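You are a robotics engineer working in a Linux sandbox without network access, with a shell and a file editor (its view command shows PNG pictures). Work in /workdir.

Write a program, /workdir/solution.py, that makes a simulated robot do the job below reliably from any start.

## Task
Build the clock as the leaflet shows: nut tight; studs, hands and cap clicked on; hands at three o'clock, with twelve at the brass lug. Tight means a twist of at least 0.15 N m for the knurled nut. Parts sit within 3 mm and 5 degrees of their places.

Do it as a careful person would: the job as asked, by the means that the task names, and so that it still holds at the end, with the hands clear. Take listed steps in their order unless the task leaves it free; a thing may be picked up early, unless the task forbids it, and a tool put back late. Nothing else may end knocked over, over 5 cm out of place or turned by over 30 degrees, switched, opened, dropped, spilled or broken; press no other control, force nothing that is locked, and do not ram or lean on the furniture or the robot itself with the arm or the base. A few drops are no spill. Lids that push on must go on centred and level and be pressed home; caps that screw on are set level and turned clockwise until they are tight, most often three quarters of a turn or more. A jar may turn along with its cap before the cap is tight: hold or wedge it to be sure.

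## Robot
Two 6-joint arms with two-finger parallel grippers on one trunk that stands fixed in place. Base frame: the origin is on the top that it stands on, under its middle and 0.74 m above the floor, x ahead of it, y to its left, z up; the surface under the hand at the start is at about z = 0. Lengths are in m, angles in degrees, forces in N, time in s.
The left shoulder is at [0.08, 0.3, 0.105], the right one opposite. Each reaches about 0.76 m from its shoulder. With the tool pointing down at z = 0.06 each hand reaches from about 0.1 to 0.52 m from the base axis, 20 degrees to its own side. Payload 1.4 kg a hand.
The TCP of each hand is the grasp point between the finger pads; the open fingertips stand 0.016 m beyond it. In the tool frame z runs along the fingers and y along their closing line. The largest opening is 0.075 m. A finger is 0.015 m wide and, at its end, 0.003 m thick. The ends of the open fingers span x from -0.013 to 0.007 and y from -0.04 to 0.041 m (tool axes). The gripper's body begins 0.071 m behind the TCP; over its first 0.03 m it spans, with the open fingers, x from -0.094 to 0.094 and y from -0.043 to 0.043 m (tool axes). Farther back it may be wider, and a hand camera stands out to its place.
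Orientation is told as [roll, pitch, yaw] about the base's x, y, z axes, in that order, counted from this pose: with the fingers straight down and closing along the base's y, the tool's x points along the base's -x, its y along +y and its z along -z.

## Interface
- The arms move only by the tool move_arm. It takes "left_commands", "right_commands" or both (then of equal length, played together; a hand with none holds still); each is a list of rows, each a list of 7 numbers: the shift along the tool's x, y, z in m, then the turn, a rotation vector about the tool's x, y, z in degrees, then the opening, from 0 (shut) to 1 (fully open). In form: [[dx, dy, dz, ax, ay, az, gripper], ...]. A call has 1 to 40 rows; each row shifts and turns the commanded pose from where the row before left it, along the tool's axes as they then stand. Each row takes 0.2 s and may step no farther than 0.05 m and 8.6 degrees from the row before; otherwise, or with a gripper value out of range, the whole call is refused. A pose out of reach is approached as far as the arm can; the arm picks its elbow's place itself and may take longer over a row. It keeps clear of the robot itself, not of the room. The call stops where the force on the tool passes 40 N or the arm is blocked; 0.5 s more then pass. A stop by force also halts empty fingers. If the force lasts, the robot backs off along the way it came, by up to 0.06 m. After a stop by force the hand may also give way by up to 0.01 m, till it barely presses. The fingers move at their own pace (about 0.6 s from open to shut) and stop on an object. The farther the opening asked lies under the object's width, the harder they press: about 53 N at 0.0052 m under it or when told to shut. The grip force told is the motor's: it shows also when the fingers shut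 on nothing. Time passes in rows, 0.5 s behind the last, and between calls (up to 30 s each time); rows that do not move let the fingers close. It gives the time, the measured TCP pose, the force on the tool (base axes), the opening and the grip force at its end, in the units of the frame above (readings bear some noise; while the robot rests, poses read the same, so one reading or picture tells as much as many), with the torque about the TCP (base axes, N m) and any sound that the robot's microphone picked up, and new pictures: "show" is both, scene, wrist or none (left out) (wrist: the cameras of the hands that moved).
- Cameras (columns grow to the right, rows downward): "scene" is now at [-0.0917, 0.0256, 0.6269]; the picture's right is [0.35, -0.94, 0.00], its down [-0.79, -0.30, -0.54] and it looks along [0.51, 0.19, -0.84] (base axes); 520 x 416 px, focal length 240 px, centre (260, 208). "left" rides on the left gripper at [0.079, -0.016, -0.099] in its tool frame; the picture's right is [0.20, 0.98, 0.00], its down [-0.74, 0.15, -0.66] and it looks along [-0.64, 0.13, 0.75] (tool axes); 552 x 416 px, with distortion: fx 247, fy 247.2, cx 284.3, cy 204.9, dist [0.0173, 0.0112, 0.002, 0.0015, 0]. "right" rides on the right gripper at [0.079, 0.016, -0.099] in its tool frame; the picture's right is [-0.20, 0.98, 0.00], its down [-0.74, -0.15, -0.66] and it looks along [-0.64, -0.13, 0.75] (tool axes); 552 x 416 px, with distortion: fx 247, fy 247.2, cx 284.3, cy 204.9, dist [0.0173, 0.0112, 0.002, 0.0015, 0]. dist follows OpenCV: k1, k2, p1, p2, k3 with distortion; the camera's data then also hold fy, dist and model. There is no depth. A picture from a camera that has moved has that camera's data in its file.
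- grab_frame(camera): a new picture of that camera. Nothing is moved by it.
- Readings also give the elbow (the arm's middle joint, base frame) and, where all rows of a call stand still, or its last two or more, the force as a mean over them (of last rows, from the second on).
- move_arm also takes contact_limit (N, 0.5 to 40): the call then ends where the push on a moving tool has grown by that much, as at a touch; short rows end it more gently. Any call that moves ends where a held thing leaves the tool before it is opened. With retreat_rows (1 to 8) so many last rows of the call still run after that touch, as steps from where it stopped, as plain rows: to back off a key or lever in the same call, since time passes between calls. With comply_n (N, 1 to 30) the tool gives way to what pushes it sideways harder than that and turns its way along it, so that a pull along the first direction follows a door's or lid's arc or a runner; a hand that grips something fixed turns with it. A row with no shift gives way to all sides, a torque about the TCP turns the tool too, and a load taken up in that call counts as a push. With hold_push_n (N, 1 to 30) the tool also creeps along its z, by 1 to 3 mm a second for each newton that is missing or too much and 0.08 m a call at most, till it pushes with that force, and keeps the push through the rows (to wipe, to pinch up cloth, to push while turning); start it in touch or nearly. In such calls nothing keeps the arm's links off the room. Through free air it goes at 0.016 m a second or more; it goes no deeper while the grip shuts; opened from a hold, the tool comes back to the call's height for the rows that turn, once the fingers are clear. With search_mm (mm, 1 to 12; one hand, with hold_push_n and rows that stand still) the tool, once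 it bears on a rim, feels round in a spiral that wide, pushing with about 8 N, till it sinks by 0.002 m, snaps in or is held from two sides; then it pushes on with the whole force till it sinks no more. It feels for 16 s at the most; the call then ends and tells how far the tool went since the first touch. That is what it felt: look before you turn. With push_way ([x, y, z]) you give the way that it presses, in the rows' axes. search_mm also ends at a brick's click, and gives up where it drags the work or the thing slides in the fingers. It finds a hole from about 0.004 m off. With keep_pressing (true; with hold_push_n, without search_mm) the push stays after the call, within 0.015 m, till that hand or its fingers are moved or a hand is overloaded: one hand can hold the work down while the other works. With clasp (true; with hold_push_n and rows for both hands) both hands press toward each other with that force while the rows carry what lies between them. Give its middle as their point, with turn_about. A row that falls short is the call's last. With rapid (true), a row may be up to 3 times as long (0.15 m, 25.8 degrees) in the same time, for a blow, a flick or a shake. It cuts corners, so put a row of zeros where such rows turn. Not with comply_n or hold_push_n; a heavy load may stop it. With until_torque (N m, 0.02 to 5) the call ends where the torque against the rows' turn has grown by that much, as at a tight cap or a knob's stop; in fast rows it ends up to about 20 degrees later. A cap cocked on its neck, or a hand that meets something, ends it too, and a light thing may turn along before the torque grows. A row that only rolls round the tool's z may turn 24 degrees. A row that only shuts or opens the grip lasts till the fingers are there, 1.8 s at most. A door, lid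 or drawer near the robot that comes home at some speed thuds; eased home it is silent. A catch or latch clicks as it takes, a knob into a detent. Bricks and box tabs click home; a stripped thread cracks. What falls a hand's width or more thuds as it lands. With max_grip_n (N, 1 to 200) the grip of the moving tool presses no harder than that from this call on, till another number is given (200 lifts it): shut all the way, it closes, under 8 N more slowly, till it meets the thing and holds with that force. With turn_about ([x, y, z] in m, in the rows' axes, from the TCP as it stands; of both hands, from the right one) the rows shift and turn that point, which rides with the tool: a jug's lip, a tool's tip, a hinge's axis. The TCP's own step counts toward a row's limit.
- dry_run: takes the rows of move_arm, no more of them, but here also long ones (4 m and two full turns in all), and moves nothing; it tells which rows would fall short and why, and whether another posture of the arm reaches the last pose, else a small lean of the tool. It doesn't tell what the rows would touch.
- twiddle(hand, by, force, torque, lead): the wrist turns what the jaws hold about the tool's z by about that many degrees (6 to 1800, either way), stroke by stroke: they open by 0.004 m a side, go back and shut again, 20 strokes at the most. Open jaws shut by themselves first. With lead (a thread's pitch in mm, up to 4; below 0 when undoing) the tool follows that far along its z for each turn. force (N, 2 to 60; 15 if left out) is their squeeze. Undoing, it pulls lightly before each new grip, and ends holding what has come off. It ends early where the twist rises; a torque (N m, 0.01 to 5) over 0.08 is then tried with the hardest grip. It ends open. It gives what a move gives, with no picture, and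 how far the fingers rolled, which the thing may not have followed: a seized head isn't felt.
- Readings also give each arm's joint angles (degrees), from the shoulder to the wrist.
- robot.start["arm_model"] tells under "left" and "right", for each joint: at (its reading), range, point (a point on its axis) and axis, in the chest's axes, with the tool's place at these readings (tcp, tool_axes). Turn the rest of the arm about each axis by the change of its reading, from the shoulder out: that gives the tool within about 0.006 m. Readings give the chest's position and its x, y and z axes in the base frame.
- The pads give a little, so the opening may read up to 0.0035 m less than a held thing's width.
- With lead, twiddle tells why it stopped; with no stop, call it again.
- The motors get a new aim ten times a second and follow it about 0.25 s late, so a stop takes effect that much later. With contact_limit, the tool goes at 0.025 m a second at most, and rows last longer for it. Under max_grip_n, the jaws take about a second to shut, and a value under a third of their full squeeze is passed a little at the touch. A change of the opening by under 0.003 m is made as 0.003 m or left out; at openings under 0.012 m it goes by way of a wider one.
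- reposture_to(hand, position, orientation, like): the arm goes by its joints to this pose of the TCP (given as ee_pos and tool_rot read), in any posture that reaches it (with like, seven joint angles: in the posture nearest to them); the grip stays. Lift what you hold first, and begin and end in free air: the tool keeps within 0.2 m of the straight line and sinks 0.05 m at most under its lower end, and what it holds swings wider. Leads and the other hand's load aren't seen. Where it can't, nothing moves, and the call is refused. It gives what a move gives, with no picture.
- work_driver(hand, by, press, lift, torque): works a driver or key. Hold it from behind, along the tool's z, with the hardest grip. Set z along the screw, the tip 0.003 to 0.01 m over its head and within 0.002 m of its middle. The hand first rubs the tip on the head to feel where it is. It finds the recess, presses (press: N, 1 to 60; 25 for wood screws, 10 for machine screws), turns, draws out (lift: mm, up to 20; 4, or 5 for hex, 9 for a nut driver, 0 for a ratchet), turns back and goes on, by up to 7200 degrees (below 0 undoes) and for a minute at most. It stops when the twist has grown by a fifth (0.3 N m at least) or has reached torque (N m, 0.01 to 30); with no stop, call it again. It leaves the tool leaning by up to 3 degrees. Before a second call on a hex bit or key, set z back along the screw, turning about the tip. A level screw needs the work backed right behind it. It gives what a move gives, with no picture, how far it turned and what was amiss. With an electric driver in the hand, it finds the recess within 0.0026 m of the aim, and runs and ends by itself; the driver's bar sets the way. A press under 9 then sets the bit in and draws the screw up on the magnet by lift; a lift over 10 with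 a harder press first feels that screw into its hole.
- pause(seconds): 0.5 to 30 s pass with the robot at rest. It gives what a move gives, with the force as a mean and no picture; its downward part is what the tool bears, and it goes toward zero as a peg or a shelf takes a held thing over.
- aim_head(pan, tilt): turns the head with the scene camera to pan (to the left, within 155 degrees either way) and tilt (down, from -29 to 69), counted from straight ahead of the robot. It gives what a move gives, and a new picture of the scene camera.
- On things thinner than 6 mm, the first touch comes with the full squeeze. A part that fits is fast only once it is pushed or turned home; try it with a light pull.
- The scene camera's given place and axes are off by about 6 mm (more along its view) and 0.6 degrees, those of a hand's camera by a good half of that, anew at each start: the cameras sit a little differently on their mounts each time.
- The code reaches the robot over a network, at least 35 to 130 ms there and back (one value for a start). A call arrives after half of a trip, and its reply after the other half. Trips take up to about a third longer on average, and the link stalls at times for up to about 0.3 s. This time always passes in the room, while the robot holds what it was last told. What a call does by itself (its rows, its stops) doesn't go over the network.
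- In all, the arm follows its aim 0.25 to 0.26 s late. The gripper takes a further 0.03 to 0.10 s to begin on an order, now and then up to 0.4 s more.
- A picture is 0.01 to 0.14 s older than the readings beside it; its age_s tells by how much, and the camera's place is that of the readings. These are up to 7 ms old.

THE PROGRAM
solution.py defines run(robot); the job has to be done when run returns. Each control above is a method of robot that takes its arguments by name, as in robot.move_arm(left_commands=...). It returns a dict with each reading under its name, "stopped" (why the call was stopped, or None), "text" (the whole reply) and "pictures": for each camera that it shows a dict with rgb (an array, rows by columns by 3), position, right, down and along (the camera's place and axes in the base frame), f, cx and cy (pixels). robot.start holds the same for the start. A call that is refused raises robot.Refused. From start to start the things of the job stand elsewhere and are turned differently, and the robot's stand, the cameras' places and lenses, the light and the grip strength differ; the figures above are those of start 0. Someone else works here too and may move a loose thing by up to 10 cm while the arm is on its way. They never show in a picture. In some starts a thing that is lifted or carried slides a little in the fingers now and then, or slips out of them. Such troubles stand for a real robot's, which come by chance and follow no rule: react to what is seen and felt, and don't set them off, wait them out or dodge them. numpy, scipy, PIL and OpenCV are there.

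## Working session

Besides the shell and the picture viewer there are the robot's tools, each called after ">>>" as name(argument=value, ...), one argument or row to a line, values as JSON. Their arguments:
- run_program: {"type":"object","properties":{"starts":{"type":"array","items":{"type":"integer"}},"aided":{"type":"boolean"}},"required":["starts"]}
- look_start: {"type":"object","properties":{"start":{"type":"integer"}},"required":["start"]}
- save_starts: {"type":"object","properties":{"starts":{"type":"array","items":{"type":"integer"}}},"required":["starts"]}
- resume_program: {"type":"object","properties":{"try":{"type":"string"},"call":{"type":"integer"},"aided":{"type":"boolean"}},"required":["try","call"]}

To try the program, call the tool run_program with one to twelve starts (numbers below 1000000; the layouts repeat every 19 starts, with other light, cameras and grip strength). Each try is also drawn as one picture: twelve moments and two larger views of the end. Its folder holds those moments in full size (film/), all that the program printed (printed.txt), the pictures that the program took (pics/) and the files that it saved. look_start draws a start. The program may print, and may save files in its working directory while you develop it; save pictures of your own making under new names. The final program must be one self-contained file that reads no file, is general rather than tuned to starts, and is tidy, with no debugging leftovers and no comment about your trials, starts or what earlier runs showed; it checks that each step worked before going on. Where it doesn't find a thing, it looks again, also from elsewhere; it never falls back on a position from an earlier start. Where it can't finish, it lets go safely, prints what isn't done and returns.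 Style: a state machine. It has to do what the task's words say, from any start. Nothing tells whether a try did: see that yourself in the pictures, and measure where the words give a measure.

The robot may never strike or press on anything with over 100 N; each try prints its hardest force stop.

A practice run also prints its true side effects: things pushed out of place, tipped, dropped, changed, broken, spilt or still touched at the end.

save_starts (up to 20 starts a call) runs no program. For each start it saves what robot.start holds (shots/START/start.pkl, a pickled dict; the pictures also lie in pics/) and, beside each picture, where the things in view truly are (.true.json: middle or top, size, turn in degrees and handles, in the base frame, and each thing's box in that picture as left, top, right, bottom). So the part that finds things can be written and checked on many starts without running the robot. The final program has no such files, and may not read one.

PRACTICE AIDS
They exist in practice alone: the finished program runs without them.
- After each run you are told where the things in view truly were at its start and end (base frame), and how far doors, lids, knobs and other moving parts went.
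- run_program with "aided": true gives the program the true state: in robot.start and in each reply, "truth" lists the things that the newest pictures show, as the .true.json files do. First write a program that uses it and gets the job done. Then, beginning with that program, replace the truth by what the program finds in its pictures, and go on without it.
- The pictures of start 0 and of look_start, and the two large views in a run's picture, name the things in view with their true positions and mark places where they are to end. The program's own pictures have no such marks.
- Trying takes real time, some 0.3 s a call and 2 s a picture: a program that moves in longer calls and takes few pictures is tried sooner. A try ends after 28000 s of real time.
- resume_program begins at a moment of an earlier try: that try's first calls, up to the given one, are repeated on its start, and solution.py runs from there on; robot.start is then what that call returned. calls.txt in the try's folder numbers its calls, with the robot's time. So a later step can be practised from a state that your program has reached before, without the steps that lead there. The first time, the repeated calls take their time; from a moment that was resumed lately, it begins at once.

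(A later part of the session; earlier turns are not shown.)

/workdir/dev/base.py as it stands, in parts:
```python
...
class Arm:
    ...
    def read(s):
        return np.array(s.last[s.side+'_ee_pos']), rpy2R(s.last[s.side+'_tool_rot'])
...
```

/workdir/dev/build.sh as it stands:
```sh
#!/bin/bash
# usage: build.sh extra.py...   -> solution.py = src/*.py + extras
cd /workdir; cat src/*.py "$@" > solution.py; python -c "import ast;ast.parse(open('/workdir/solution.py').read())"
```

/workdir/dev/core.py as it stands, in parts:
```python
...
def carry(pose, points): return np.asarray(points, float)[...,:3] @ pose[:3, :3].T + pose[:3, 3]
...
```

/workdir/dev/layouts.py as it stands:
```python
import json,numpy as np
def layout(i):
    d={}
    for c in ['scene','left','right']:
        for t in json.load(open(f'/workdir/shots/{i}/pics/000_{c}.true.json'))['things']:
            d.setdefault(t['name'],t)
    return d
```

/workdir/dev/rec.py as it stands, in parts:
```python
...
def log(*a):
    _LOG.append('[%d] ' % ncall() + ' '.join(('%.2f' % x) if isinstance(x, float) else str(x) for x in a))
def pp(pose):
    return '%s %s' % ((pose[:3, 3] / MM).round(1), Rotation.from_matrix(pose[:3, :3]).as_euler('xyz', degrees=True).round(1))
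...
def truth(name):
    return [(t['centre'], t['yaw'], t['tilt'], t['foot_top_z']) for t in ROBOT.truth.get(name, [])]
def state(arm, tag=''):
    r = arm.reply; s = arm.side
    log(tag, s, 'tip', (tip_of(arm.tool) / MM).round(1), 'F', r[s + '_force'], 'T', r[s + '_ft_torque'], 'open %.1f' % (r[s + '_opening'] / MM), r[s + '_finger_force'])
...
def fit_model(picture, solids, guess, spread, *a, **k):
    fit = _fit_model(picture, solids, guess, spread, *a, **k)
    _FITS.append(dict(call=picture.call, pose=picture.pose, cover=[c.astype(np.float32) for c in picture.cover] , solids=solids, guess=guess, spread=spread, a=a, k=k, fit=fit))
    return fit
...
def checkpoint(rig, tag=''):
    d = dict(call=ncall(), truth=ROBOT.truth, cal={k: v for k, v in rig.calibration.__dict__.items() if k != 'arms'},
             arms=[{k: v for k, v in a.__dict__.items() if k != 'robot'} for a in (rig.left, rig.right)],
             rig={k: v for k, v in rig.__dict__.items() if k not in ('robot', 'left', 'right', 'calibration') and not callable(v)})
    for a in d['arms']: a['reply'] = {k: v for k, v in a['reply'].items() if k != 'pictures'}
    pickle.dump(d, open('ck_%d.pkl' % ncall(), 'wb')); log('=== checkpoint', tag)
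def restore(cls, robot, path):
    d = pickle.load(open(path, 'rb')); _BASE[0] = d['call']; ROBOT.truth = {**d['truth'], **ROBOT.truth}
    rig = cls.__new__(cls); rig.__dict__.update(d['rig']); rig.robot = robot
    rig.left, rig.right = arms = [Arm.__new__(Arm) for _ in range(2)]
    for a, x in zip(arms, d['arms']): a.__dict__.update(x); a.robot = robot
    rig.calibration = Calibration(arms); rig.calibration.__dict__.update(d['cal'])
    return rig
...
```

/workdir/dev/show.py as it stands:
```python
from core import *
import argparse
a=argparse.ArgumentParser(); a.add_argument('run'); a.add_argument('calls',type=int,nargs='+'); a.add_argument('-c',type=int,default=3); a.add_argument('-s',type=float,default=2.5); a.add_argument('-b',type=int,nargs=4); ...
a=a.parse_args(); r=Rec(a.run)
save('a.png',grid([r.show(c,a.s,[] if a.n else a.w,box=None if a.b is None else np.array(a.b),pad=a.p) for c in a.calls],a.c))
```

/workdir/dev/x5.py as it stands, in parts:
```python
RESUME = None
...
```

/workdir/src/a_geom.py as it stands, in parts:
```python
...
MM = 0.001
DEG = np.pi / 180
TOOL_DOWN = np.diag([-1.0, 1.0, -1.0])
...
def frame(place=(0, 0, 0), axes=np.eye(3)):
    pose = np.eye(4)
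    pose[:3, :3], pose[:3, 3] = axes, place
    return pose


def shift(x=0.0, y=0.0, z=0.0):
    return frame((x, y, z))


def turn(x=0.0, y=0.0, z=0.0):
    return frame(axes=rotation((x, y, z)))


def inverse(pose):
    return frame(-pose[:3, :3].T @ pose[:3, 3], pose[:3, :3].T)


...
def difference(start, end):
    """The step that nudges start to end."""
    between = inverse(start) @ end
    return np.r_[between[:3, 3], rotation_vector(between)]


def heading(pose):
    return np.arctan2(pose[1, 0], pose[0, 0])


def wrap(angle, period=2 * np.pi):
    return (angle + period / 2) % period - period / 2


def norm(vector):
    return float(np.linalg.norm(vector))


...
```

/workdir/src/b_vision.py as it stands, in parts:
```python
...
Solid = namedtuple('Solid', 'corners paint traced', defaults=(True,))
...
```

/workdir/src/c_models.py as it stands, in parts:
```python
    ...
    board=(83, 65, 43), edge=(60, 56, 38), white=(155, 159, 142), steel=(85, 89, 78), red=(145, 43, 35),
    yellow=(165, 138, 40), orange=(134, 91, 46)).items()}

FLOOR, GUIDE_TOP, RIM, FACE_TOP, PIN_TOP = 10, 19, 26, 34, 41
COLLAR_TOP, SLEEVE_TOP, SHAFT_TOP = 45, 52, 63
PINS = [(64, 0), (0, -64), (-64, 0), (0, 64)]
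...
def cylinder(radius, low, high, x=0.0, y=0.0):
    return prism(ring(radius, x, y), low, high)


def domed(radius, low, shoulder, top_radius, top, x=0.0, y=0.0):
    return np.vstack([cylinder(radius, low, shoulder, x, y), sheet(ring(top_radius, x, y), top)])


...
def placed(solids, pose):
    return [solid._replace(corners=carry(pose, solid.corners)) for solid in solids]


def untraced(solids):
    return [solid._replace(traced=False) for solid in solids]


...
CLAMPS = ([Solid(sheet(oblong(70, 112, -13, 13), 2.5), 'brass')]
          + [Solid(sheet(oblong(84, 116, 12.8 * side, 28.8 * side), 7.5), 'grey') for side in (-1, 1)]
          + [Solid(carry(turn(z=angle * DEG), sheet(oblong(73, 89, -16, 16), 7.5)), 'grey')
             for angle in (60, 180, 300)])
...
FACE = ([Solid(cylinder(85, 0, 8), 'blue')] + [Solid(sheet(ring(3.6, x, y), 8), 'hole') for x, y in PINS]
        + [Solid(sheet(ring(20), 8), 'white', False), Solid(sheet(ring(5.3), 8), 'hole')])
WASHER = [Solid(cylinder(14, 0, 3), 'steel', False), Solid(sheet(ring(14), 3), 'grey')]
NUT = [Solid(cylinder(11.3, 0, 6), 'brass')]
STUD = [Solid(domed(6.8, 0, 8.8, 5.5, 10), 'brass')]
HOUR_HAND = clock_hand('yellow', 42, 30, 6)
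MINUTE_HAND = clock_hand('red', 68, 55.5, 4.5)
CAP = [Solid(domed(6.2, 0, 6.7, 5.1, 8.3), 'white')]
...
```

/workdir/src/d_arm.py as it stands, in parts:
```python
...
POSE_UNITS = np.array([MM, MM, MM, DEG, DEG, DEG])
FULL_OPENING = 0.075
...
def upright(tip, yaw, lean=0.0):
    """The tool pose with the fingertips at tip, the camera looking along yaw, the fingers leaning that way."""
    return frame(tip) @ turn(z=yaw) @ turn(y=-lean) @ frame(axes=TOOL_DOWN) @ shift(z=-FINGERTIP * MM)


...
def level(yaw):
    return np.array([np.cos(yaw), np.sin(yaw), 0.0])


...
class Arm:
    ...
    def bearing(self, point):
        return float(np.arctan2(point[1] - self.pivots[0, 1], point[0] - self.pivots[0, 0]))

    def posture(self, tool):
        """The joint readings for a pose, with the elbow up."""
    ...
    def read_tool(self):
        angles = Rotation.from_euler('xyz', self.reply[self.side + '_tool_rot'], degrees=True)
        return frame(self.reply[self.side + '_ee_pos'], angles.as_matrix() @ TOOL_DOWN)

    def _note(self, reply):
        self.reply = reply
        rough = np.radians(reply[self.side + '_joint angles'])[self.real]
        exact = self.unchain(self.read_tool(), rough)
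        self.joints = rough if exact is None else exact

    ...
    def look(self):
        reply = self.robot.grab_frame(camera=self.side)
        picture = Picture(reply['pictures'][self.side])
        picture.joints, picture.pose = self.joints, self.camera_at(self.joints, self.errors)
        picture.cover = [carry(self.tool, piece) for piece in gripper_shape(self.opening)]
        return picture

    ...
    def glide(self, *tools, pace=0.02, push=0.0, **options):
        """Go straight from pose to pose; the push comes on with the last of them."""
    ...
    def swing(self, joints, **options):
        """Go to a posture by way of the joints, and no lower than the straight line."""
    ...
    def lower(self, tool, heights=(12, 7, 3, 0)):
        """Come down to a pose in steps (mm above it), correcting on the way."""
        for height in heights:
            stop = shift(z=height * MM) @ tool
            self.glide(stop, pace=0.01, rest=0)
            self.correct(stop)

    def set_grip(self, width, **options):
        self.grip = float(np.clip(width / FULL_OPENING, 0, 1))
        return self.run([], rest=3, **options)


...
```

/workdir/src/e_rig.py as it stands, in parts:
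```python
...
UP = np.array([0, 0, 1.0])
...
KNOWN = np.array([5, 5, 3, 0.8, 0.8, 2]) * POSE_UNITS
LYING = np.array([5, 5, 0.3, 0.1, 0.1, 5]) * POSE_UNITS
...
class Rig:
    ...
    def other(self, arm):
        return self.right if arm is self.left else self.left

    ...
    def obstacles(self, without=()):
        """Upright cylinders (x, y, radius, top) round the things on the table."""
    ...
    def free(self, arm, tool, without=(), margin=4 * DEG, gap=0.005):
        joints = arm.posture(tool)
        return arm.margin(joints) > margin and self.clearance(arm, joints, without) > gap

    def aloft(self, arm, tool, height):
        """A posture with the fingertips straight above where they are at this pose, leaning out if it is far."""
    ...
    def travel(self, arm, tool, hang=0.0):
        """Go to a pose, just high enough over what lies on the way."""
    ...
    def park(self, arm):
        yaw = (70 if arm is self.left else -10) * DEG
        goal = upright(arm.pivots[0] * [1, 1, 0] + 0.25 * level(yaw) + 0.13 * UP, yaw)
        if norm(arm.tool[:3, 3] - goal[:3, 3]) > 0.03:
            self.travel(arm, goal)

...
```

View /workdir/start0/pics/000_scene.png

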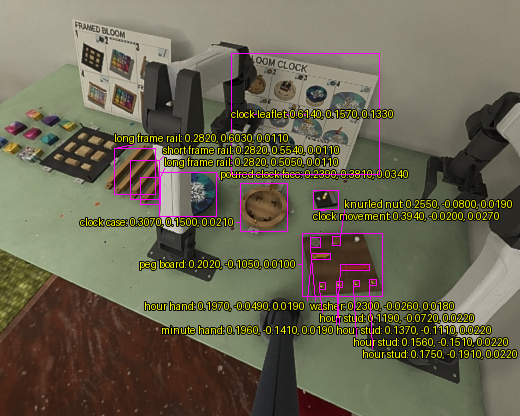

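```bash
cd /workdir/dev && cat > t13.py <<'E'
from core import *
from layouts import layout
for i in range(19):
    d=layout(i); b=d['peg board']; c=d['clock case']; B=shift(*b['centre'][:2])@turn(z=b['yaw']*DEG)
    P=np.array([(-60,58.8,0),(0,58.8,0),(-66,-61.4,0),(-22,-61.4,0),(22,-61.4,0),(66,-61.4,0),(-70,18.4,0),(60,-21.4,0),(60,58.8,0)])*MM
    W=carry(B,P)
    l=d.get('clock leaflet')
    print(i,'case',c['centre'][:2],c['yaw'],'board',b['centre'][:2],b['yaw'],'mv',d['clock movement']['centre'][:2],'face',d['poured clock face']['centre'][:2],'leaf',l['centre'][:2],l['yaw'])
    print('    L',(np.hypot(W[:,0]-.06,W[:,1]-.3)*100).round().astype(int),' R',(np.hypot(W[:,0]-.06,W[:,1]+.3)*100).round().astype(int),'pole',(np.hypot(W[:,0],W[:,1])*100).round().astype(int))
E
python t13.py; cat ../runs/011_start11/calls.txt | tail -5
```

```text
0 case [0.307, 0.15] -90.0 board [0.202, -0.105] -65.0 mv [0.394, -0.02] face [0.239, 0.381] leaf [0.614, 0.157] -88.0
    L [37 43 38 42 46 50 36 49 49]  R [32 29 24 20 18 16 30 20 28] pole [23 27 14 18 22 26 19 27 31]
1 case [0.357, 0.15] -90.0 board [0.307, -0.06] -83.0 mv [0.462, -0.032] face [0.325, 0.348] leaf [0.676, 0.197] -91.0
    L [42 47 35 39 43 47 39 48 52]  R [43 39 35 31 28 26 40 29 36] pole [36 37 24 25 26 29 32 32 39]
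2 case [0.357, 0.15] -90.0 board [0.245, -0.04] -97.0 mv [0.462, -0.09] face [0.338, 0.364] leaf [0.621, 0.205] -81.0
    L [38 42 30 34 37 41 35 43 47]  R [40 35 36 32 27 23 39 26 31] pole [31 31 19 19 19 20 27 24 31]
3 case [0.357, 0.1] -90.0 board [0.401, -0.124] -92.0 mv [0.494, 0.043] face [0.22, 0.31] leaf [0.649, 0.026] -91.0
    L [54 58 45 49 52 56 51 58 63]  R [46 44 37 34 32 30 44 34 41] pole [47 48 35 35 37 39 43 42 49]
4 case [0.357, 0.15] -90.0 board [0.18, -0.062] -119.0 mv [0.384, -0.111] face [0.326, 0.346] leaf [0.623, 0.175] -74.0
    L [39 43 29 32 36 39 35 41 47]  R [33 27 34 30 25 21 34 21 21] pole [26 25 16 14 13 13 23 17 25]
5 case [0.357, 0.15] -90.0 board [0.244, -0.045] -100.0 mv [0.492, -0.046] face [0.242, 0.386] leaf [0.659, 0.202] -88.0
    L [39 43 30 34 38 41 35 43 47]  R [39 34 36 31 27 23 39 25 30] pole [31 31 20 19 19 20 28 24 31]
6 case [0.357, 0.15] -90.0 board [0.224, -0.102] -82.0 mv [0.467, -0.094] face [0.386, 0.338] leaf [0.617, 0.073] -90.0
    L [40 45 36 40 45 49 37 49 51]  R [34 30 27 23 20 17 32 20 27] pole [28 30 16 18 21 25 23 27 33]
7 case [0.307, 0.05] -90.0 board [0.235, -0.205] -117.0 mv [0.408, -0.195] face [0.22, 0.245] leaf [0.529, 0.122] -90.0
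    L [54 58 44 48 51 54 50 56 62]  R [28 24 24 19 15 11 27 14 20] pole [36 37 24 25 26 28 32 31 39]
8 case [0.307, 0.1] -90.0 board [0.252, -0.142] -96.0 mv [0.478, -0.108] face [0.219, 0.314] leaf [0.569, 0.187] -102.0
    L [47 51 39 43 48 52 43 53 56]  R [33 29 27 23 19 16 31 19 26] pole [33 34 21 22 25 27 29 30 37]
9 case [0.357, 0.15] -90.0 board [0.363, -0.04] -86.0 mv [0.305, -0.196] face [0.317, 0.363] leaf [0.651, 0.251] -98.0
    L [45 49 37 40 44 48 42 49 54]  R [48 45 40 37 34 31 46 35 42] pole [42 42 30 30 31 33 38 36 44]
10 case [0.357, 0.1] -90.0 board [0.368, -0.184] -95.0 mv [0.148, 0.034] face [0.25, 0.294] leaf [0.615, 0.147] -79.0
    L [57 61 48 52 56 60 53 61 66]  R [41 38 31 29 26 25 38 29 36] pole [45 47 33 35 36 39 41 42 49]
11 case [0.357, 0.15] -90.0 board [0.318, -0.085] -71.0 mv [0.5, 0.004] face [0.387, 0.367] leaf [0.67, 0.08] -93.0
    L [43 48 39 43 47 52 40 52 54]  R [41 39 31 29 27 26 38 30 38] pole [35 38 24 27 30 33 31 35 41]
12 case [0.357, 0.15] -90.0 board [0.18, -0.078] -58.0 mv [0.444, 0.02] face [0.256, 0.348] leaf [0.628, 0.201] -86.0
    L [33 39 36 40 44 48 32 46 45]  R [33 30 25 22 19 17 31 21 29] pole [20 23 11 15 19 23 16 24 28]
13 case [0.357, 0.15] -90.0 board [0.306, -0.048] -98.0 mv [0.272, -0.272] face [0.375, 0.345] leaf [0.615, 0.265] -89.0
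    L [43 47 34 37 40 44 39 46 51]  R [44 39 38 34 30 26 42 29 35] pole [37 37 26 25 25 26 33 30 37]
14 case [0.357, 0.15] -90.0 board [0.268, -0.068] -74.0 mv [0.476, 0.007] face [0.328, 0.367] leaf [0.666, 0.025] -88.0
    L [38 44 35 39 43 48 36 48 50]  R [39 36 31 28 25 23 37 26 34] pole [31 33 19 21 24 27 27 29 36]
15 case [0.307, 0.15] -90.0 board [0.26, -0.056] -102.0 mv [0.163, -0.226] face [0.283, 0.364] leaf [0.563, 0.092] -81.0
    L [41 45 32 35 39 43 37 44 49]  R [40 35 36 31 27 23 39 25 30] pole [33 32 21 21 21 22 29 25 33]
16 case [0.357, 0.15] -90.0 board [0.247, -0.117] -60.0 mv [0.417, -0.027] face [0.372, 0.354] leaf [0.62, 0.068] -92.0
    L [39 45 40 45 49 53 39 52 51]  R [34 32 23 21 20 19 30 23 31] pole [27 31 18 22 26 31 23 31 36]
17 case [0.357, 0.1] -90.0 board [0.258, -0.163] -91.0 mv [0.405, -0.12] face [0.265, 0.317] leaf [0.608, 0.203] -102.0
    L [48 53 42 46 50 55 45 55 58]  R [32 29 25 21 18 15 30 19 27] pole [33 36 22 24 27 30 29 32 39]
18 case [0.307, 0.15] -90.0 board [0.162, -0.054] -105.0 mv [0.394, -0.043] face [0.246, 0.358] leaf [0.582, 0.173] -94.0
    L [36 40 28 32 36 40 32 41 45]  R [34 28 33 29 24 20 34 20 22] pole [23 23 12 11 11 13 20 16 24]
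84 156.1 s move_arm
85 156.2 s grab_frame
86 158.4 s move_arm
87 158.4 s grab_frame
88 160.2 s move_arm
```

View /workdir/runs/011_start11/film/11_160s.png

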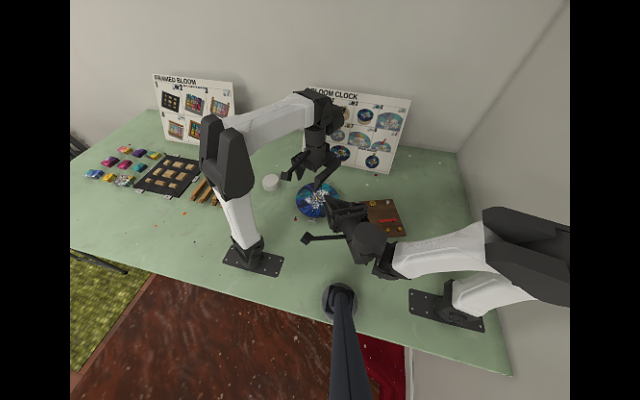

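```bash
cd /workdir && cat > dev/x6.py <<'E'
Part = namedtuple('Part', 'model width hold stock seat mouth truth')
def at(x, y, z, yaw=0): return shift(x * MM, y * MM, z * MM) @ turn(z=yaw * DEG)
PARTS = {'washer': Part(WASHER, 28, -0.5, at(-60, 58.8, 16), at(0, 0, 34), 11, 'washer'),
         'nut': Part(NUT, 24, 1, at(0, 58.8, 16), at(0, 0, 37), 8, 'knurled nut'),
         **{'stud %d' % i: Part(STUD, 14, 3, at(-66 + 44 * i, -61.4, 16), at(*PINS[i], 34), 7, 'hour stud') for i in range(4)},
         'hour hand': Part(HOUR_HAND, 16, 0.5, at(-70, 18.4, 16), at(0, 0, 45, -90), 7, 'hour hand'),
         'minute hand': Part(MINUTE_HAND, 16, 0.5, at(60, -21.4, 16, 180), at(0, 0, 52), 11, 'minute hand'),
         'cap': Part(CAP, 12.4, 2.5, at(60, 58.8, 16), at(0, 0, 58), 5, 'centre cap')}
def near(name, pose):
    ts = ROBOT.truth.get(PARTS[name].truth, [])
    if not ts: return None
    t = min(ts, key=lambda t: norm(np.array(t['centre'][:2]) - pose[:2, 3])); return (t['centre'], t['yaw'], t['tilt'], t['foot_top_z'])
def relay_spot(rig):
    X, Y = np.meshgrid(np.arange(0.12, 0.45, 0.005), np.arange(-0.2, 0.2, 0.005)); o = rig.obstacles()
    cl = (np.hypot(X[..., None] - o[:, 0], Y[..., None] - o[:, 1]) - o[:, 2]).min(-1)
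    ok = (np.hypot(X - .06, Y - .3) < .41) & (np.hypot(X - .06, Y + .3) < .44)
    k = np.where(ok, np.minimum(cl, 0.07) + 0.15 * np.minimum(np.hypot(X, Y), 0.25), -1); j = np.unravel_index(k.argmax(), k.shape)
    log('spot', X[j], Y[j], cl[j]); return np.array([X[j], Y[j], 0])
def grasps(arm, name, pose, leans=(0,), backward=False):
    for lean in leans:
        yaws = [0, np.pi][:1 + backward] if 'hand' in name else [arm.bearing(pose[:3, 3]) + r * DEG - heading(pose) for r in sorted(range(-105, 106, 15), key=abs)]
        for yaw in yaws: yield upright((0, 0, PARTS[name].hold * MM), yaw, lean * DEG)
def can(rig, arm, tool): return rig.free(arm, tool) and rig.free(arm, shift(z=0.03) @ tool)
def pick(rig, A, name, g):
    part = PARTS[name]; m = rig.places[name]; ground = 'board' if m[2, 3] > 0.01 else 'table'
    rig.park(rig.other(A)); A.grip = (part.width + 18) * MM / FULL_OPENING
    rig.travel(A, shift(z=0.03) @ m @ g)
    f = fit_model(A.look(), part.model, m, LYING, reach=25, ground=ground); log(name, f.quality, pp(f.pose), near(name, f.pose))
    m = frame(f.pose[:3, 3] * [1, 1, 0] + m[2, 3] * UP) @ turn(z=heading(f.pose) if 'hand' in name else heading(m))
    A.lower(m @ g, (14, 6, 0)); A.set_grip(0); state(A, 'grip')
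    f = fit_model(A.look(), part.model, m, LYING, reach=5, ground=ground); held = inverse(A.tool) @ f.pose; log(f.quality, pp(held), near(name, f.pose))
    A.glide(shift(z=0.025) @ A.tool, pace=0.008); state(A, 'lifted')
    f = fit_model(A.look(), part.model, A.tool @ held, [2, 2, 0.3, 0.3, 0.3, 3] * POSE_UNITS, reach=5, ground=ground); log(f.quality, pp(inverse(A.tool) @ f.pose), near(name, f.pose))
    del rig.places[name]
    return held
def fetch(rig, name):
    L, R = rig.left, rig.right; part = PARTS[name]
    rig.places[name] = m = rig.places['board'] @ part.stock
    g = next((g for g in grasps(L, name, m) if can(rig, L, m @ g)), None)
    if g is None:
        spot = relay_spot(rig)
        g, put = next((g, put) for g in grasps(R, name, m, (0, 10, 20), True) if can(rig, R, m @ g)
                      for put in (frame(spot) @ turn(z=R.bearing(spot) + r * DEG - heading(g @ frame(axes=TOOL_DOWN))) for r in sorted(range(-105, 106, 15), key=abs))
                      if can(rig, R, put @ g) and any(can(rig, L, put @ h) for h in grasps(L, name, put)))
        held = pick(rig, R, name, g)
        rig.travel(R, shift(z=0.012) @ put @ inverse(held), 0.003)
        R.glide(shift(z=-0.004) @ put @ inverse(held), pace=0.004); state(R, 'touch'); log(pp(R.tool @ held))
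        R.set_grip((part.width + 18) * MM); R.glide(shift(z=0.035) @ put @ g)
        f = fit_model(R.look(), part.model, put, LYING, reach=15); log('put', f.quality, pp(f.pose), near(name, f.pose))
        rig.places[name] = m = put
        g = next(g for g in grasps(L, name, m) if can(rig, L, m @ g))
    return pick(rig, L, name, g)
def assembly(rig):
    s = CLAMPS + placed(FACE, shift(z=RIM * MM)) + [Solid(domed(2.8, FACE_TOP, PIN_TOP - 0.5, 1.8, PIN_TOP + 0.5, x, y), 'brass') for x, y in PINS]
    return s + [Solid(cylinder(4.75, FACE_TOP, 44.8), 'brass'), Solid(cylinder(3.25, 44.8, 51.6), 'white'), Solid(cylinder(2, 51.6, 62.9), 'steel')]
def hover(rig, name, held):
    L = rig.left; part = PARTS[name]; seat = rig.case @ part.seat
    if 'hand' not in name:
        yaw = L.bearing(seat[:3, 3]); seat = frame(seat[:3, 3]) @ turn(z=yaw - heading(frame(axes=TOOL_DOWN) @ held) * -1)
    top = (PIN_TOP if 'stud' in name else SHAFT_TOP) * MM - seat[2, 3]
    rig.travel(L, shift(z=top + 0.008) @ seat @ inverse(held), 0.003)
    p = L.look(); f = fit_model(p, part.model, L.tool @ held, [2, 2, 0.3, 0.3, 0.3, 3] * POSE_UNITS, reach=5, ground='blue'); log('in hand', f.quality, difference(L.tool @ held, f.pose) / POSE_UNITS, near(name, f.pose))
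    c = fit_model(p, assembly(rig) + untraced(placed(part.model, inverse(rig.case) @ f.pose)), rig.case, KNOWN, reach=5); log('case', c.quality, difference(rig.case, c.pose) / POSE_UNITS)
    return shift(*(carry(c.pose, part.seat[:3, 3]) - seat[:3, 3])) @ seat, top
def run(robot):
    rig = restore(Rig, robot, RESUME); L, R = rig.left, rig.right; rig.fitted.append('face')
    R.grip = 1.0; R.swing(rig.aloft(R, R.tool, 0.14)); yaw = -10 * DEG; R.swing(R.posture(upright(R.pivots[0] * [1, 1, 0] + 0.25 * level(yaw) + 0.13 * UP, yaw)))
    held = fetch(rig, 'washer'); seat, top = hover(rig, 'washer', held)
    L.lower(seat @ shift(z=0.021) @ inverse(held), (8, 4, 0)); L.look(); log(truth('washer'))
    for z in (14, 9, 5, 1, -1):
        L.glide(seat @ shift(z=z * MM) @ inverse(held), pace=0.003); log(z, pp(inverse(seat) @ L.tool @ held))
    L.look(); log(truth('washer'))
    L.set_grip(0.044); L.glide(shift(z=0.045) @ L.tool); L.look(); log(truth('washer')); checkpoint(rig, 'washer on')
    held = fetch(rig, 'nut'); seat, top = hover(rig, 'nut', held)
    L.lower(seat @ shift(z=0.018) @ inverse(held), (8, 4, 0)); L.look(); log(truth('knurled nut'))
    for z in (11, 6, 2, -1):
        L.glide(seat @ shift(z=z * MM) @ inverse(held), pace=0.003); log(z, pp(inverse(seat) @ L.tool @ held))
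    L.look(); log(truth('knurled nut')); rig.held = held; rig.seat = seat; checkpoint(rig, 'nut set')
E
sed -i '1i RESUME = "/workdir/runs/011_start11/ck_88.pkl"' dev/x6.py; dev/build.sh dev/x6.py dev/rec.py
```

```text
(no output)
```

>>> resume_program(
  try="011_start11",
  call=88,
  aided=true,
)

```text
start 11: the program ran to its end; ended at 219 s after 53 calls; force stops 0; side effects: clock nut is still touched; picture: runs/012_start11/film.png
truly, at the start (base frame, m): clock movement middle [0.5, 0.004, 0.027], turned 25.0 degrees; poured clock face middle [0.387, 0.367, 0.034], turned -99.0 degrees; washer middle [0.354, -0.009, 0.018], turned -71.0 degrees; hour hand middle [0.318, -0.029, 0.019], turned -71.0 degrees; minute hand middle [0.308, -0.12, 0.019], turned 19.0 degrees; centre cap middle [0.393, -0.122, 0.021], turned -71.0 degrees; drying puck middle [0.387, 0.367, 0.015], turned -119.0 degrees; clock case middle [0.357, 0.15, 0.021], turned -90.0 degrees; long frame rail middle [0.332, 0.505, 0.011], turned 0.0 degrees; peg board middle [0.318, -0.085, 0.01], turned -71.0 degrees; short frame rail middle [0.332, 0.554, 0.011], turned 0.0 degrees; long frame rail middle [0.332, 0.603, 0.011], turned 0.0 degrees; clock leaflet middle [0.67, 0.08, 0.133], turned -93.0 degrees; short frame rail middle [0.332, 0.652, 0.011], turned 0.0 degrees
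truly, at the end (base frame, m): clock movement middle [0.333, 0.149, 0.037], turned -90.0 degrees; poured clock face middle [0.336, 0.149, 0.03], turned -90.0 degrees; washer middle [0.337, 0.149, 0.035], turned -81.0 degrees; knurled nut middle [0.337, 0.149, 0.046], turned -141.0 degrees; hour hand middle [0.318, -0.029, 0.019], turned -71.0 degrees; minute hand middle [0.308, -0.12, 0.019], turned 19.0 degrees; centre cap middle [0.393, -0.122, 0.021], turned -71.0 degrees; clock case middle [0.356, 0.149, 0.021], turned -90.0 degrees; drying puck middle [0.388, 0.368, 0.015], turned -119.0 degrees; peg board middle [0.318, -0.085, 0.01], turned -71.0 degrees; clock leaflet middle [0.67, 0.08, 0.133], turned -93.0 degrees; long frame rail middle [0.332, 0.505, 0.011], turned 0.0 degrees; short frame rail middle [0.332, 0.554, 0.011], turned 0.0 degrees
```

```bash
cd /workdir && cat runs/012_start11/log.txt | cut -c1-240; grep -c . runs/012_start11/calls.txt; grep grab runs/012_start11/calls.txt | tail -18 | tr '\n' ' '
```

```text
[93] washer 0.69 [355.8 -11.9  16. ] [  0.   -0.  -69.6] ([0.354, -0.009, 0.018], -71.0, 0, [0.016, 0.019])
[97] grip left tip [355.6 -12.   12.8] F [0.5, -0.7, 1.3] T [0.01, 0.01, 0.02] open 26.5 54.10
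[98] 0.58 [ 0.7 -0.  11.8] [ 179.9    0.2 -125.9] ([0.355, -0.009, 0.018], -71.0, 0, [0.016, 0.02])
[99] lifted left tip [355.9 -12.2  36.4] F [0.2, 0.4, 0.1] T [-0.01, 0.01, -0.01] open 26.5 54.20
[100] 0.36 [ 0.6  0.1 11.8] [ 179.9    0.2 -125.9] ([0.355, -0.01, 0.042], -71.0, 0, [0.04, 0.043])
[104] in hand 0.50 [-2.49 -1.34 -0.03  0.01 -0.01  0.02] ([0.336, 0.148, 0.075], -83.0, 1, [0.073, 0.077])
[104] case 0.90 [ 0.34 -0.32 -1.04 -0.09 -0.19  0.02]
[108] [([0.337, 0.15, 0.055], -83.0, 0, [0.054, 0.057])]
[109] 14 [-0.5  0.3 13.8] [ 0.1  0.2 -0. ]
[110] 9 [ 0.  1. 10.] [ 0.2  0.1 -0. ]
[111] 5 [-0.   1.2  9.8] [ 0.3  0.1 -0. ]
[112] 1 [0.2 1.2 9.6] [ 0.3  0.1 -0. ]
[113] -1 [-0.   1.1  9.3] [ 0.8 -0.3 -0. ]
[114] [([0.338, 0.15, 0.046], -83.0, 1, [0.044, 0.048])]
[117] [([0.336, 0.15, 0.036], -84.0, 0, [0.034, 0.037])]
[117] === checkpoint washer on
[121] nut 0.96 [375.3 -68.3  16. ] [  0.    0.  -70.1] ([0.373, -0.066, 0.019], -71.0, 0, [0.016, 0.022])
[125] grip left tip [375.3 -67.9  17.2] F [0.1, 0.8, -0.4] T [-0.03, 0.01, 0.01] open 21.3 54.00
[126] 0.91 [-0.4  0.5 16.1] [179.7   0.1 -69.3] ([0.373, -0.065, 0.019], -71.0, 0, [0.016, 0.022])
[127] lifted left tip [374.7 -67.8  41.3] F [-0.7, 0.3, 0.2] T [-0.03, -0.01, -0.04] open 21.3 54.40
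[128] 1.00 [-0.3  0.4 16.1] [179.7   0.1 -69.3] ([0.372, -0.065, 0.043], -71.0, 0, [0.04, 0.046])
[132] in hand 0.55 [-0.14  0.33  0.01  0.    0.    0.  ] ([0.334, 0.149, 0.075], -141.0, 1, [0.071, 0.078])
[132] case 0.90 [ 0.18 -0.63 -0.94 -0.13 -0.14 -0.06]
[136] [([0.336, 0.148, 0.058], -141.0, 0, [0.055, 0.061])]
[137] 11 [ 0.  -0.1 10.7] [-0.   0.1  0.1]
[138] 6 [-0.3  0.6  5.6] [0.1 0.4 0.1]
[139] 2 [-0.3  0.7  5.4] [0.3 0.4 0.1]
[140] -1 [-0.3  0.7  5.1] [0.3 0.4 0.1]
[141] [([0.337, 0.149, 0.046], -141.0, 0, [0.043, 0.049])]
[141] === checkpoint nut set
141
78 151.6 s grab_frame 80 152.5 s grab_frame 83 154.8 s grab_frame 85 156.2 s grab_frame 87 158.4 s grab_frame 93 171.6 s grab_frame 98 175.7 s grab_frame 100 177.2 s grab_frame 104 182.2 s grab_frame 108 184.6 s grab_frame 114 190.3 s grab_frame 117 193.1 s grab_frame 121 199.5 s grab_frame 126 203.7 s grab_frame 128 205.3 s grab_frame 132 211.9 s grab_frame 136 214.3 s grab_frame 141 219.1 s grab_frame 
```

```bash
cd /workdir/dev && python show.py 012 93 98 100 104 108 114 117 121 126 132 136 141 -c 4 -s 2.5 -b 170 130 360 300
```

```text
(no output)
```

View /workdir/pics/a.png

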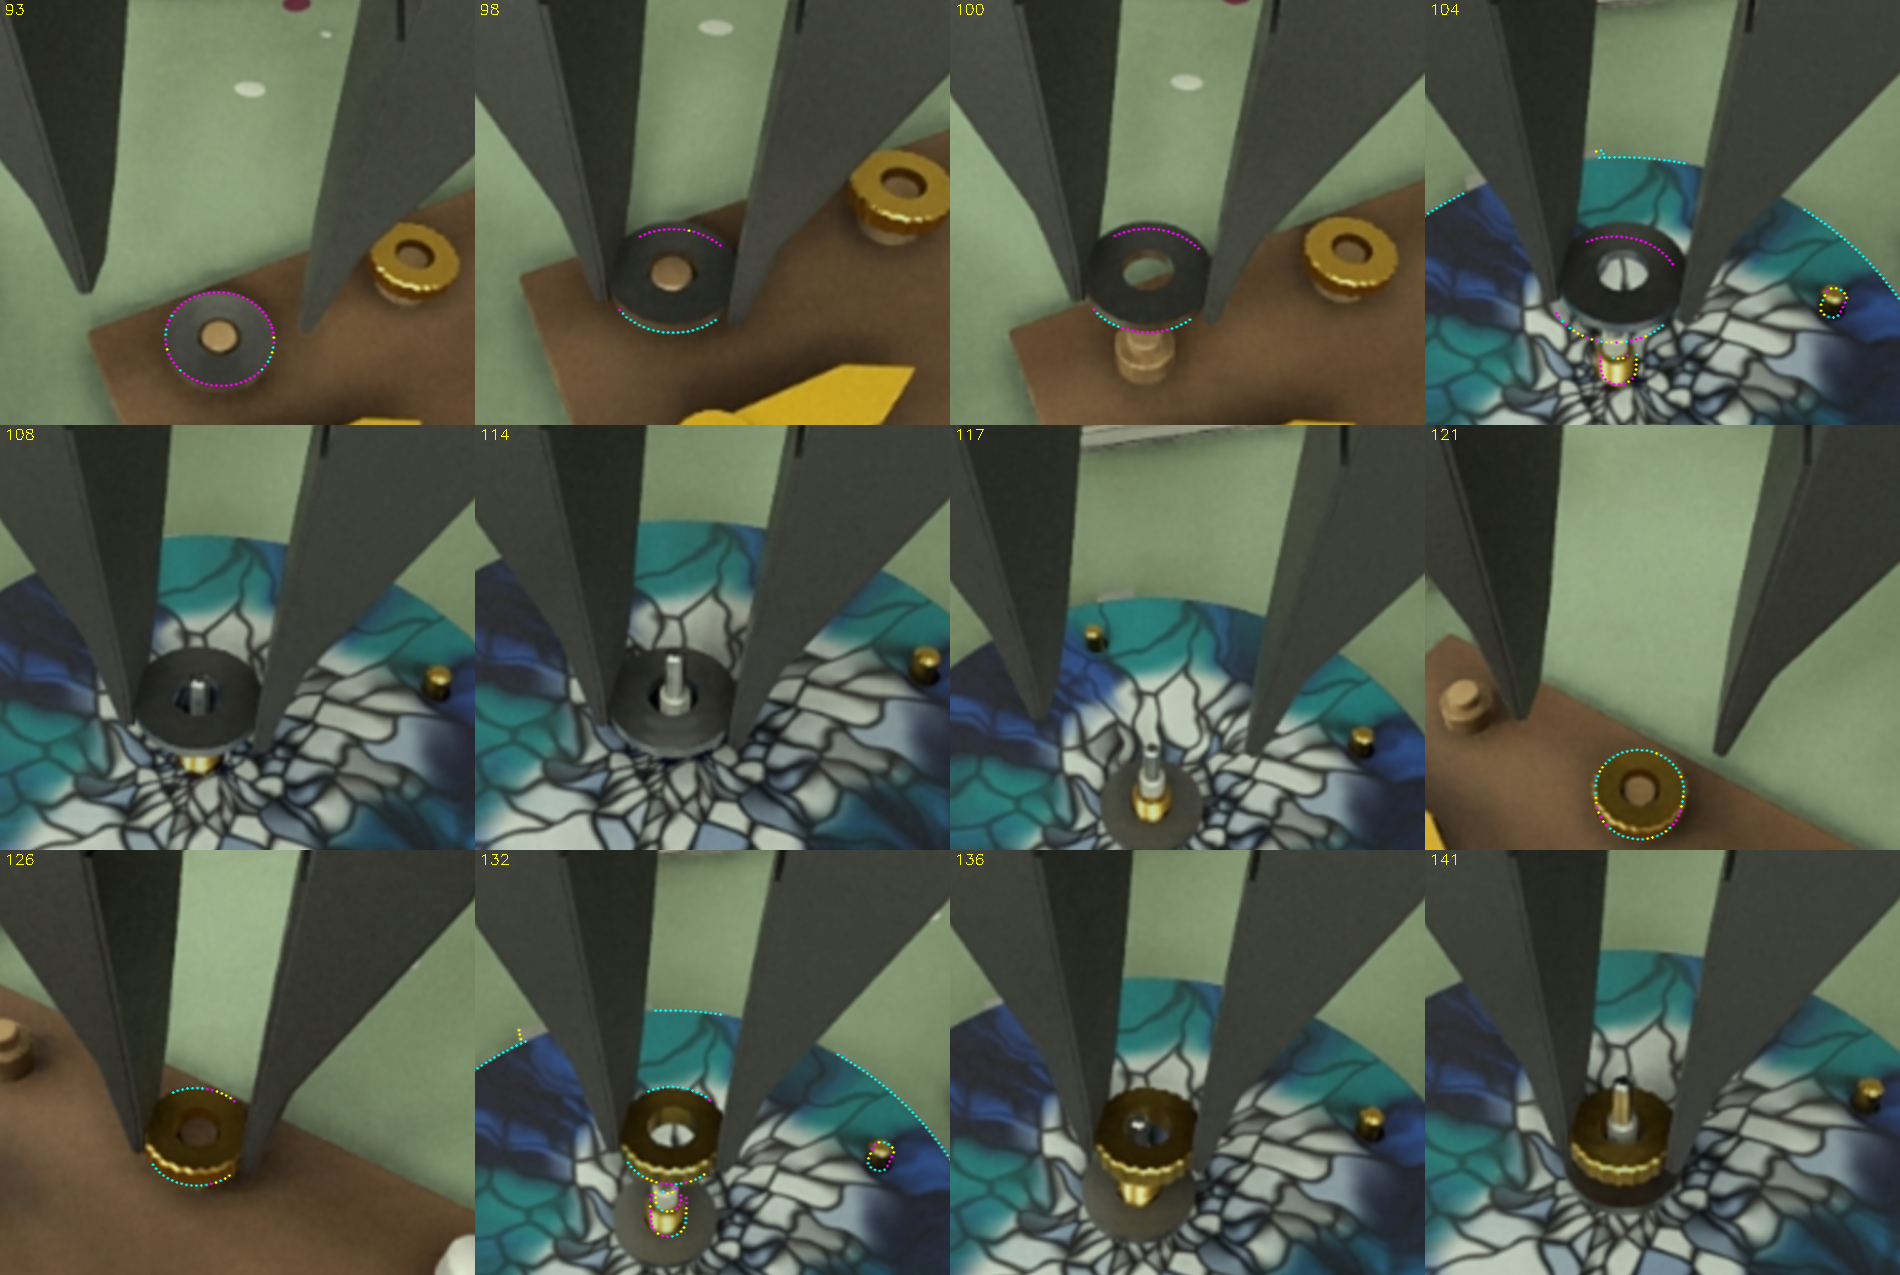

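```bash
cd /workdir && sed -i "s/^WASHER = .*/WASHER = [Solid(cylinder(14, 0, 3), 'mirror')]/; s/orange=(134, 91, 46))/orange=(134, 91, 46), mirror=(60, 62, 56))/" src/c_models.py && python - <<'E'
s=open('/workdir/dev/x6.py').read()
s=s[:s.index('def run(robot)')]
s=s.replace('RESUME = "/workdir/runs/011_start11/ck_88.pkl"\n','')
open('/workdir/dev/x6lib.py','w').write(s)
E
cat > dev/x7.py <<'E'
def run(robot):
    rig = restore(Rig, robot, '/workdir/runs/012_start11/ck_141.pkl'); L, R = rig.left, rig.right; held, seat = rig.held, rig.seat
    for i in range(6):
        r = robot.twiddle(hand='left', by=360, force=15, torque=0.22, lead=1.5); L._note(r); L.aim = L.read_tool()
        log(r['text'].replace('\n', ' | ')[-600:]); state(L); log({k: v for k, v in r.items() if k not in ('text', 'truth', 'pictures') and not k.startswith(('left', 'right', 'chest'))})
        log(pp(inverse(seat) @ L.tool @ held)); L.look(); log(truth('knurled nut'), truth('clock movement'))
E
dev/build.sh dev/x6lib.py dev/x7.py dev/rec.py
```

```text
(no output)
```

>>> resume_program(
  try="012_start11",
  call=141,
  aided=true,
)

```text
start 11: the program ran to its end; ended at 586 s after 12 calls; force stops 0; side effects: none; picture: runs/013_start11/film.png
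truly, at the start (base frame, m): clock movement middle [0.5, 0.004, 0.027], turned 25.0 degrees; poured clock face middle [0.387, 0.367, 0.034], turned -99.0 degrees; washer middle [0.354, -0.009, 0.018], turned -71.0 degrees; hour hand middle [0.318, -0.029, 0.019], turned -71.0 degrees; minute hand middle [0.308, -0.12, 0.019], turned 19.0 degrees; centre cap middle [0.393, -0.122, 0.021], turned -71.0 degrees; drying puck middle [0.387, 0.367, 0.015], turned -119.0 degrees; clock case middle [0.357, 0.15, 0.021], turned -90.0 degrees; long frame rail middle [0.332, 0.505, 0.011], turned 0.0 degrees; peg board middle [0.318, -0.085, 0.01], turned -71.0 degrees; short frame rail middle [0.332, 0.554, 0.011], turned 0.0 degrees; long frame rail middle [0.332, 0.603, 0.011], turned 0.0 degrees; clock leaflet middle [0.67, 0.08, 0.133], turned -93.0 degrees; short frame rail middle [0.332, 0.652, 0.011], turned 0.0 degrees
truly, at the end (base frame, m): clock movement middle [0.336, 0.151, 0.037], turned -90.0 degrees; poured clock face middle [0.34, 0.15, 0.03], turned -90.0 degrees; washer middle [0.341, 0.15, 0.036], turned 70.0 degrees; knurled nut middle [0.34, 0.151, 0.043], turned -65.0 degrees; hour stud middle [0.238, -0.043, 0.022], turned -71.0 degrees; hour hand middle [0.318, -0.029, 0.019], turned -71.0 degrees; minute hand middle [0.308, -0.12, 0.019], turned 19.0 degrees; centre cap middle [0.393, -0.122, 0.021], turned -71.0 degrees; clock case middle [0.359, 0.15, 0.021], turned -90.0 degrees; drying puck middle [0.388, 0.368, 0.015], turned -119.0 degrees; peg board middle [0.318, -0.085, 0.01], turned -71.0 degrees; clock leaflet middle [0.67, 0.08, 0.133], turned -93.0 degrees; long frame rail middle [0.332, 0.505, 0.011], turned 0.0 degrees; short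 frame rail middle [0.332, 0.554, 0.011], turned 0.0 degrees
```

```bash
cd /workdir && cat runs/013_start11/log.txt | cut -c1-700
```

```text
[142]   ~ twiddle fingers rolled: 360.0 | strokes: 4
[142]  angles: [28.4, 19.7, 0.0, 97.4, 60.4, 89.2, 3.7] | left_elbow: [0.1559, 0.2479, 0.3539] | right_ee_pos: [0.3088, -0.3428, 0.1459] | right_tool_rot: [0.2, 1.8, -10.5] | right_force: [0.1, -0.3, -0.3] | right_mean force: [0.15, 0.27, 0.09] | right_ft_torque: [-0.05, 0.01, -0.04] | right_opening: 0.0746 | right_finger_force: 0.2 | right_joint angles: [-10.0, 7.0, 0.0, 92.7, 82.1, 89.8, 0.5] | right_elbow: [0.112, -0.309, 0.3669] | chest position: [0.0, 0.0, 0.105] | chest axes: [[1.0, 0.0, 0.0], [0.0, 1.0, 0.0], [0.0, 0.0, 1.0]] | head pan, tilt: [13.5, 53.9] | fingers rolled: 360.0 | strokes: 4
[142]  left tip [342.7 147.5  38.2] F [-0.4, -0.1, -1.0] T [0.01, 0.0, 0.01] open 74.6 0.10
[142] {'stopped': None, 'time_s': 284.7, 'head pan, tilt': [13.5, 53.9], 'fingers rolled': 360.0, 'strokes': 4}
[142] [-3.9  3.8  1. ] [-0.5  0.1  1.8]
[143] [([0.337, 0.149, 0.045], -131.0, 0, [0.042, 0.048])] [([0.333, 0.149, 0.037], -91.0, 0, [0.01, 0.063])]
[144]   ~ twiddle fingers rolled: 360.0 | strokes: 4
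[144] nt angles: [27.7, 19.3, 0.0, 98.1, 60.4, 88.5, 4.3] | left_elbow: [0.155, 0.2498, 0.3542] | right_ee_pos: [0.3088, -0.3428, 0.1459] | right_tool_rot: [0.2, 1.8, -10.5] | right_force: [0.5, 0.6, 1.1] | right_mean force: [-0.02, 0.05, -0.12] | right_ft_torque: [-0.02, 0.0, -0.01] | right_opening: 0.0746 | right_finger_force: 0.1 | right_joint angles: [-10.0, 7.0, 0.0, 92.7, 82.1, 89.7, 0.4] | right_elbow: [0.1109, -0.309, 0.367] | chest position: [0.0, 0.0, 0.105] | chest axes: [[1.0, 0.0, 0.0], [0.0, 1.0, 0.0], [0.0, 0.0, 1.0]] | head pan, tilt: [13.5, 53.9] | fingers rolled: 360.0 | strokes: 4
[144]  left tip [340.3 149.3  37.7] F [-0.3, 0.0, -0.4] T [-0.01, 0.04, 0.03] open 54.9 0.10
[144] {'stopped': None, 'time_s': 324.4, 'head pan, tilt': [13.5, 53.9], 'fingers rolled': 360.0, 'strokes': 4}
[144] [-3.3  0.9  0.5] [-0.5 -0.6  2.9]
[145] [([0.338, 0.151, 0.044], -138.0, 0, [0.041, 0.047])] [([0.334, 0.151, 0.037], -91.0, 0, [0.01, 0.063])]
[146]   ~ twiddle fingers rolled: 315.0 | strokes: 4
[146] t angles: [37.6, 8.5, 0.0, 112.6, 56.1, 89.7, -92.2] | left_elbow: [0.107, 0.2638, 0.366] | right_ee_pos: [0.3087, -0.3428, 0.1459] | right_tool_rot: [0.3, 1.8, -10.5] | right_force: [0.0, -0.5, 0.6] | right_mean force: [-0.11, 0.13, 0.02] | right_ft_torque: [-0.04, 0.0, -0.01] | right_opening: 0.0746 | right_finger_force: 0.2 | right_joint angles: [-10.0, 7.0, 0.0, 92.7, 82.1, 89.7, 0.4] | right_elbow: [0.1109, -0.309, 0.367] | chest position: [0.0, 0.0, 0.105] | chest axes: [[1.0, 0.0, 0.0], [0.0, 1.0, 0.0], [0.0, 0.0, 1.0]] | head pan, tilt: [13.5, 53.9] | fingers rolled: 315.0 | strokes: 4
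[146]  left tip [339.6 146.2  34.5] F [-0.1, 0.7, 1.0] T [-0.01, -0.05, 0.02] open 74.9 0.20
[146] {'stopped': None, 'time_s': 392.5, 'head pan, tilt': [13.5, 53.9], 'fingers rolled': 315.0, 'strokes': 4}
[146] [ 0.2  3.2 -2.7] [  -1.1   -0.3 -103.4]
[147] [([0.339, 0.15, 0.043], -64.0, 0, [0.04, 0.046])] [([0.335, 0.15, 0.037], -91.0, 0, [0.01, 0.063])]
[148]   ~ twiddle fingers rolled: 360.0 | strokes: 3
[148] t angles: [36.6, 10.1, 0.0, 110.4, 56.9, 89.4, -91.0] | left_elbow: [0.1129, 0.2599, 0.365] | right_ee_pos: [0.3087, -0.3428, 0.1459] | right_tool_rot: [0.3, 1.8, -10.4] | right_force: [0.5, 0.2, 0.1] | right_mean force: [0.03, 0.04, 0.0] | right_ft_torque: [-0.01, -0.01, 0.01] | right_opening: 0.0746 | right_finger_force: 0.0 | right_joint angles: [-10.0, 7.0, 0.0, 92.7, 82.1, 89.7, 0.4] | right_elbow: [0.1109, -0.309, 0.367] | chest position: [0.0, 0.0, 0.105] | chest axes: [[1.0, 0.0, 0.0], [0.0, 1.0, 0.0], [0.0, 0.0, 1.0]] | head pan, tilt: [13.5, 53.9] | fingers rolled: 360.0 | strokes: 3
[148]  left tip [346.7 146.2  35.4] F [-0.6, -1.2, 0.7] T [0.04, -0.01, 0.0] open 74.9 0.10
[148] {'stopped': None, 'time_s': 455.1, 'head pan, tilt': [13.5, 53.9], 'fingers rolled': 360.0, 'strokes': 3}
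[148] [-5.2  7.8 -1.8] [  -0.7   -0.3 -101.2]
[149] [([0.34, 0.151, 0.043], -64.0, 0, [0.04, 0.046])] [([0.336, 0.151, 0.037], -90.0, 0, [0.01, 0.063])]
[150]   ~ twiddle fingers rolled: 195.0 | strokes: 4
[150]  angles: [36.6, 8.9, 0.0, 112.0, 56.8, 89.2, -96.4] | left_elbow: [0.1089, 0.264, 0.366] | right_ee_pos: [0.3087, -0.3428, 0.1459] | right_tool_rot: [0.3, 1.8, -10.4] | right_force: [-0.3, -0.9, 0.1] | right_mean force: [-0.02, 0.09, 0.15] | right_ft_torque: [0.04, 0.03, -0.01] | right_opening: 0.0746 | right_finger_force: 0.0 | right_joint angles: [-10.0, 7.0, 0.0, 92.7, 82.1, 89.7, 0.4] | right_elbow: [0.1109, -0.309, 0.367] | chest position: [0.0, 0.0, 0.105] | chest axes: [[1.0, 0.0, 0.0], [0.0, 1.0, 0.0], [0.0, 0.0, 1.0]] | head pan, tilt: [13.5, 53.9] | fingers rolled: 195.0 | strokes: 4
[150]  left tip [343.6 146.9  34.8] F [-0.2, 0.4, -0.6] T [-0.01, -0.01, 0.0] open 74.6 0.10
[150] {'stopped': None, 'time_s': 530.0, 'head pan, tilt': [13.5, 53.9], 'fingers rolled': 195.0, 'strokes': 4}
[150] [-3.3  5.2 -2.4] [  -0.4   -0.4 -106.6]
[151] [([0.34, 0.15, 0.043], -64.0, 0, [0.04, 0.046])] [([0.336, 0.15, 0.037], -90.0, 0, [0.01, 0.063])]
[152]   ~ twiddle fingers rolled: 360.0 | strokes: 3
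[152] t angles: [36.2, 9.8, 0.0, 110.7, 57.1, 88.8, -94.9] | left_elbow: [0.1118, 0.262, 0.3651] | right_ee_pos: [0.3086, -0.3427, 0.1459] | right_tool_rot: [0.3, 1.9, -10.4] | right_force: [-0.7, 0.4, 0.6] | right_mean force: [-0.05, 0.03, -0.09] | right_ft_torque: [-0.03, 0.0, 0.0] | right_opening: 0.0746 | right_finger_force: 0.0 | right_joint angles: [-10.0, 7.0, 0.0, 92.8, 82.1, 89.7, 0.4] | right_elbow: [0.1109, -0.309, 0.367] | chest position: [0.0, 0.0, 0.105] | chest axes: [[1.0, 0.0, 0.0], [0.0, 1.0, 0.0], [0.0, 0.0, 1.0]] | head pan, tilt: [13.5, 53.9] | fingers rolled: 360.0 | strokes: 3
[152]  left tip [346.9 146.   35. ] F [0.6, 0.1, 0.1] T [0.03, 0.06, 0.0] open 74.9 0.00
[152] {'stopped': None, 'time_s': 585.6, 'head pan, tilt': [13.5, 53.9], 'fingers rolled': 360.0, 'strokes': 3}
[152] [-5.2  8.1 -2.2] [  -0.    -0.3 -104.8]
[153] [([0.34, 0.151, 0.043], -65.0, 0, [0.04, 0.046])] [([0.336, 0.151, 0.037], -90.0, 0, [0.01, 0.063])]
```

```bash
cd /workdir && cat > dev/x7.py <<'E'
def run(robot):
    rig = restore(Rig, robot, '/workdir/runs/012_start11/ck_141.pkl'); L, R = rig.left, rig.right; held, seat = rig.held, rig.seat
    c = seat[:3, 3] * [1, 1, 0]; b = L.bearing(c)
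    def tool(a, z): return upright(c + z * MM * UP, b + a * DEG)
    def roll(): return (wrap(heading(L.tool @ frame(axes=TOOL_DOWN)) - b)) / DEG
    L.glide(*[tool(a, 39) for a in np.linspace(0, -95, 13)[1:]], max_grip_n=15); state(L, 'first %.1f' % roll())
    for i in range(13):
        L.set_grip(0.036); L.glide(*[tool(a, 39.5) for a in np.linspace(roll(), 95, 18)[1:]]); L.set_grip(0); state(L, 'grip %.1f' % roll())
        if i == 9: rig.c = c; checkpoint(rig, 'nearly')
        ok = L.glide(*[tool(a, 39) for a in np.linspace(95, -95, 18)[1:]], until_torque=0.15); state(L, 'turned %s %.1f' % (ok, roll()))
        if i % 3 == 0 or i > 8: L.look(); log(truth('knurled nut'), truth('clock movement'), truth('washer'))
        if not ok: break
E
dev/build.sh dev/x6lib.py dev/x7.py dev/rec.py
```

```text
(no output)
```

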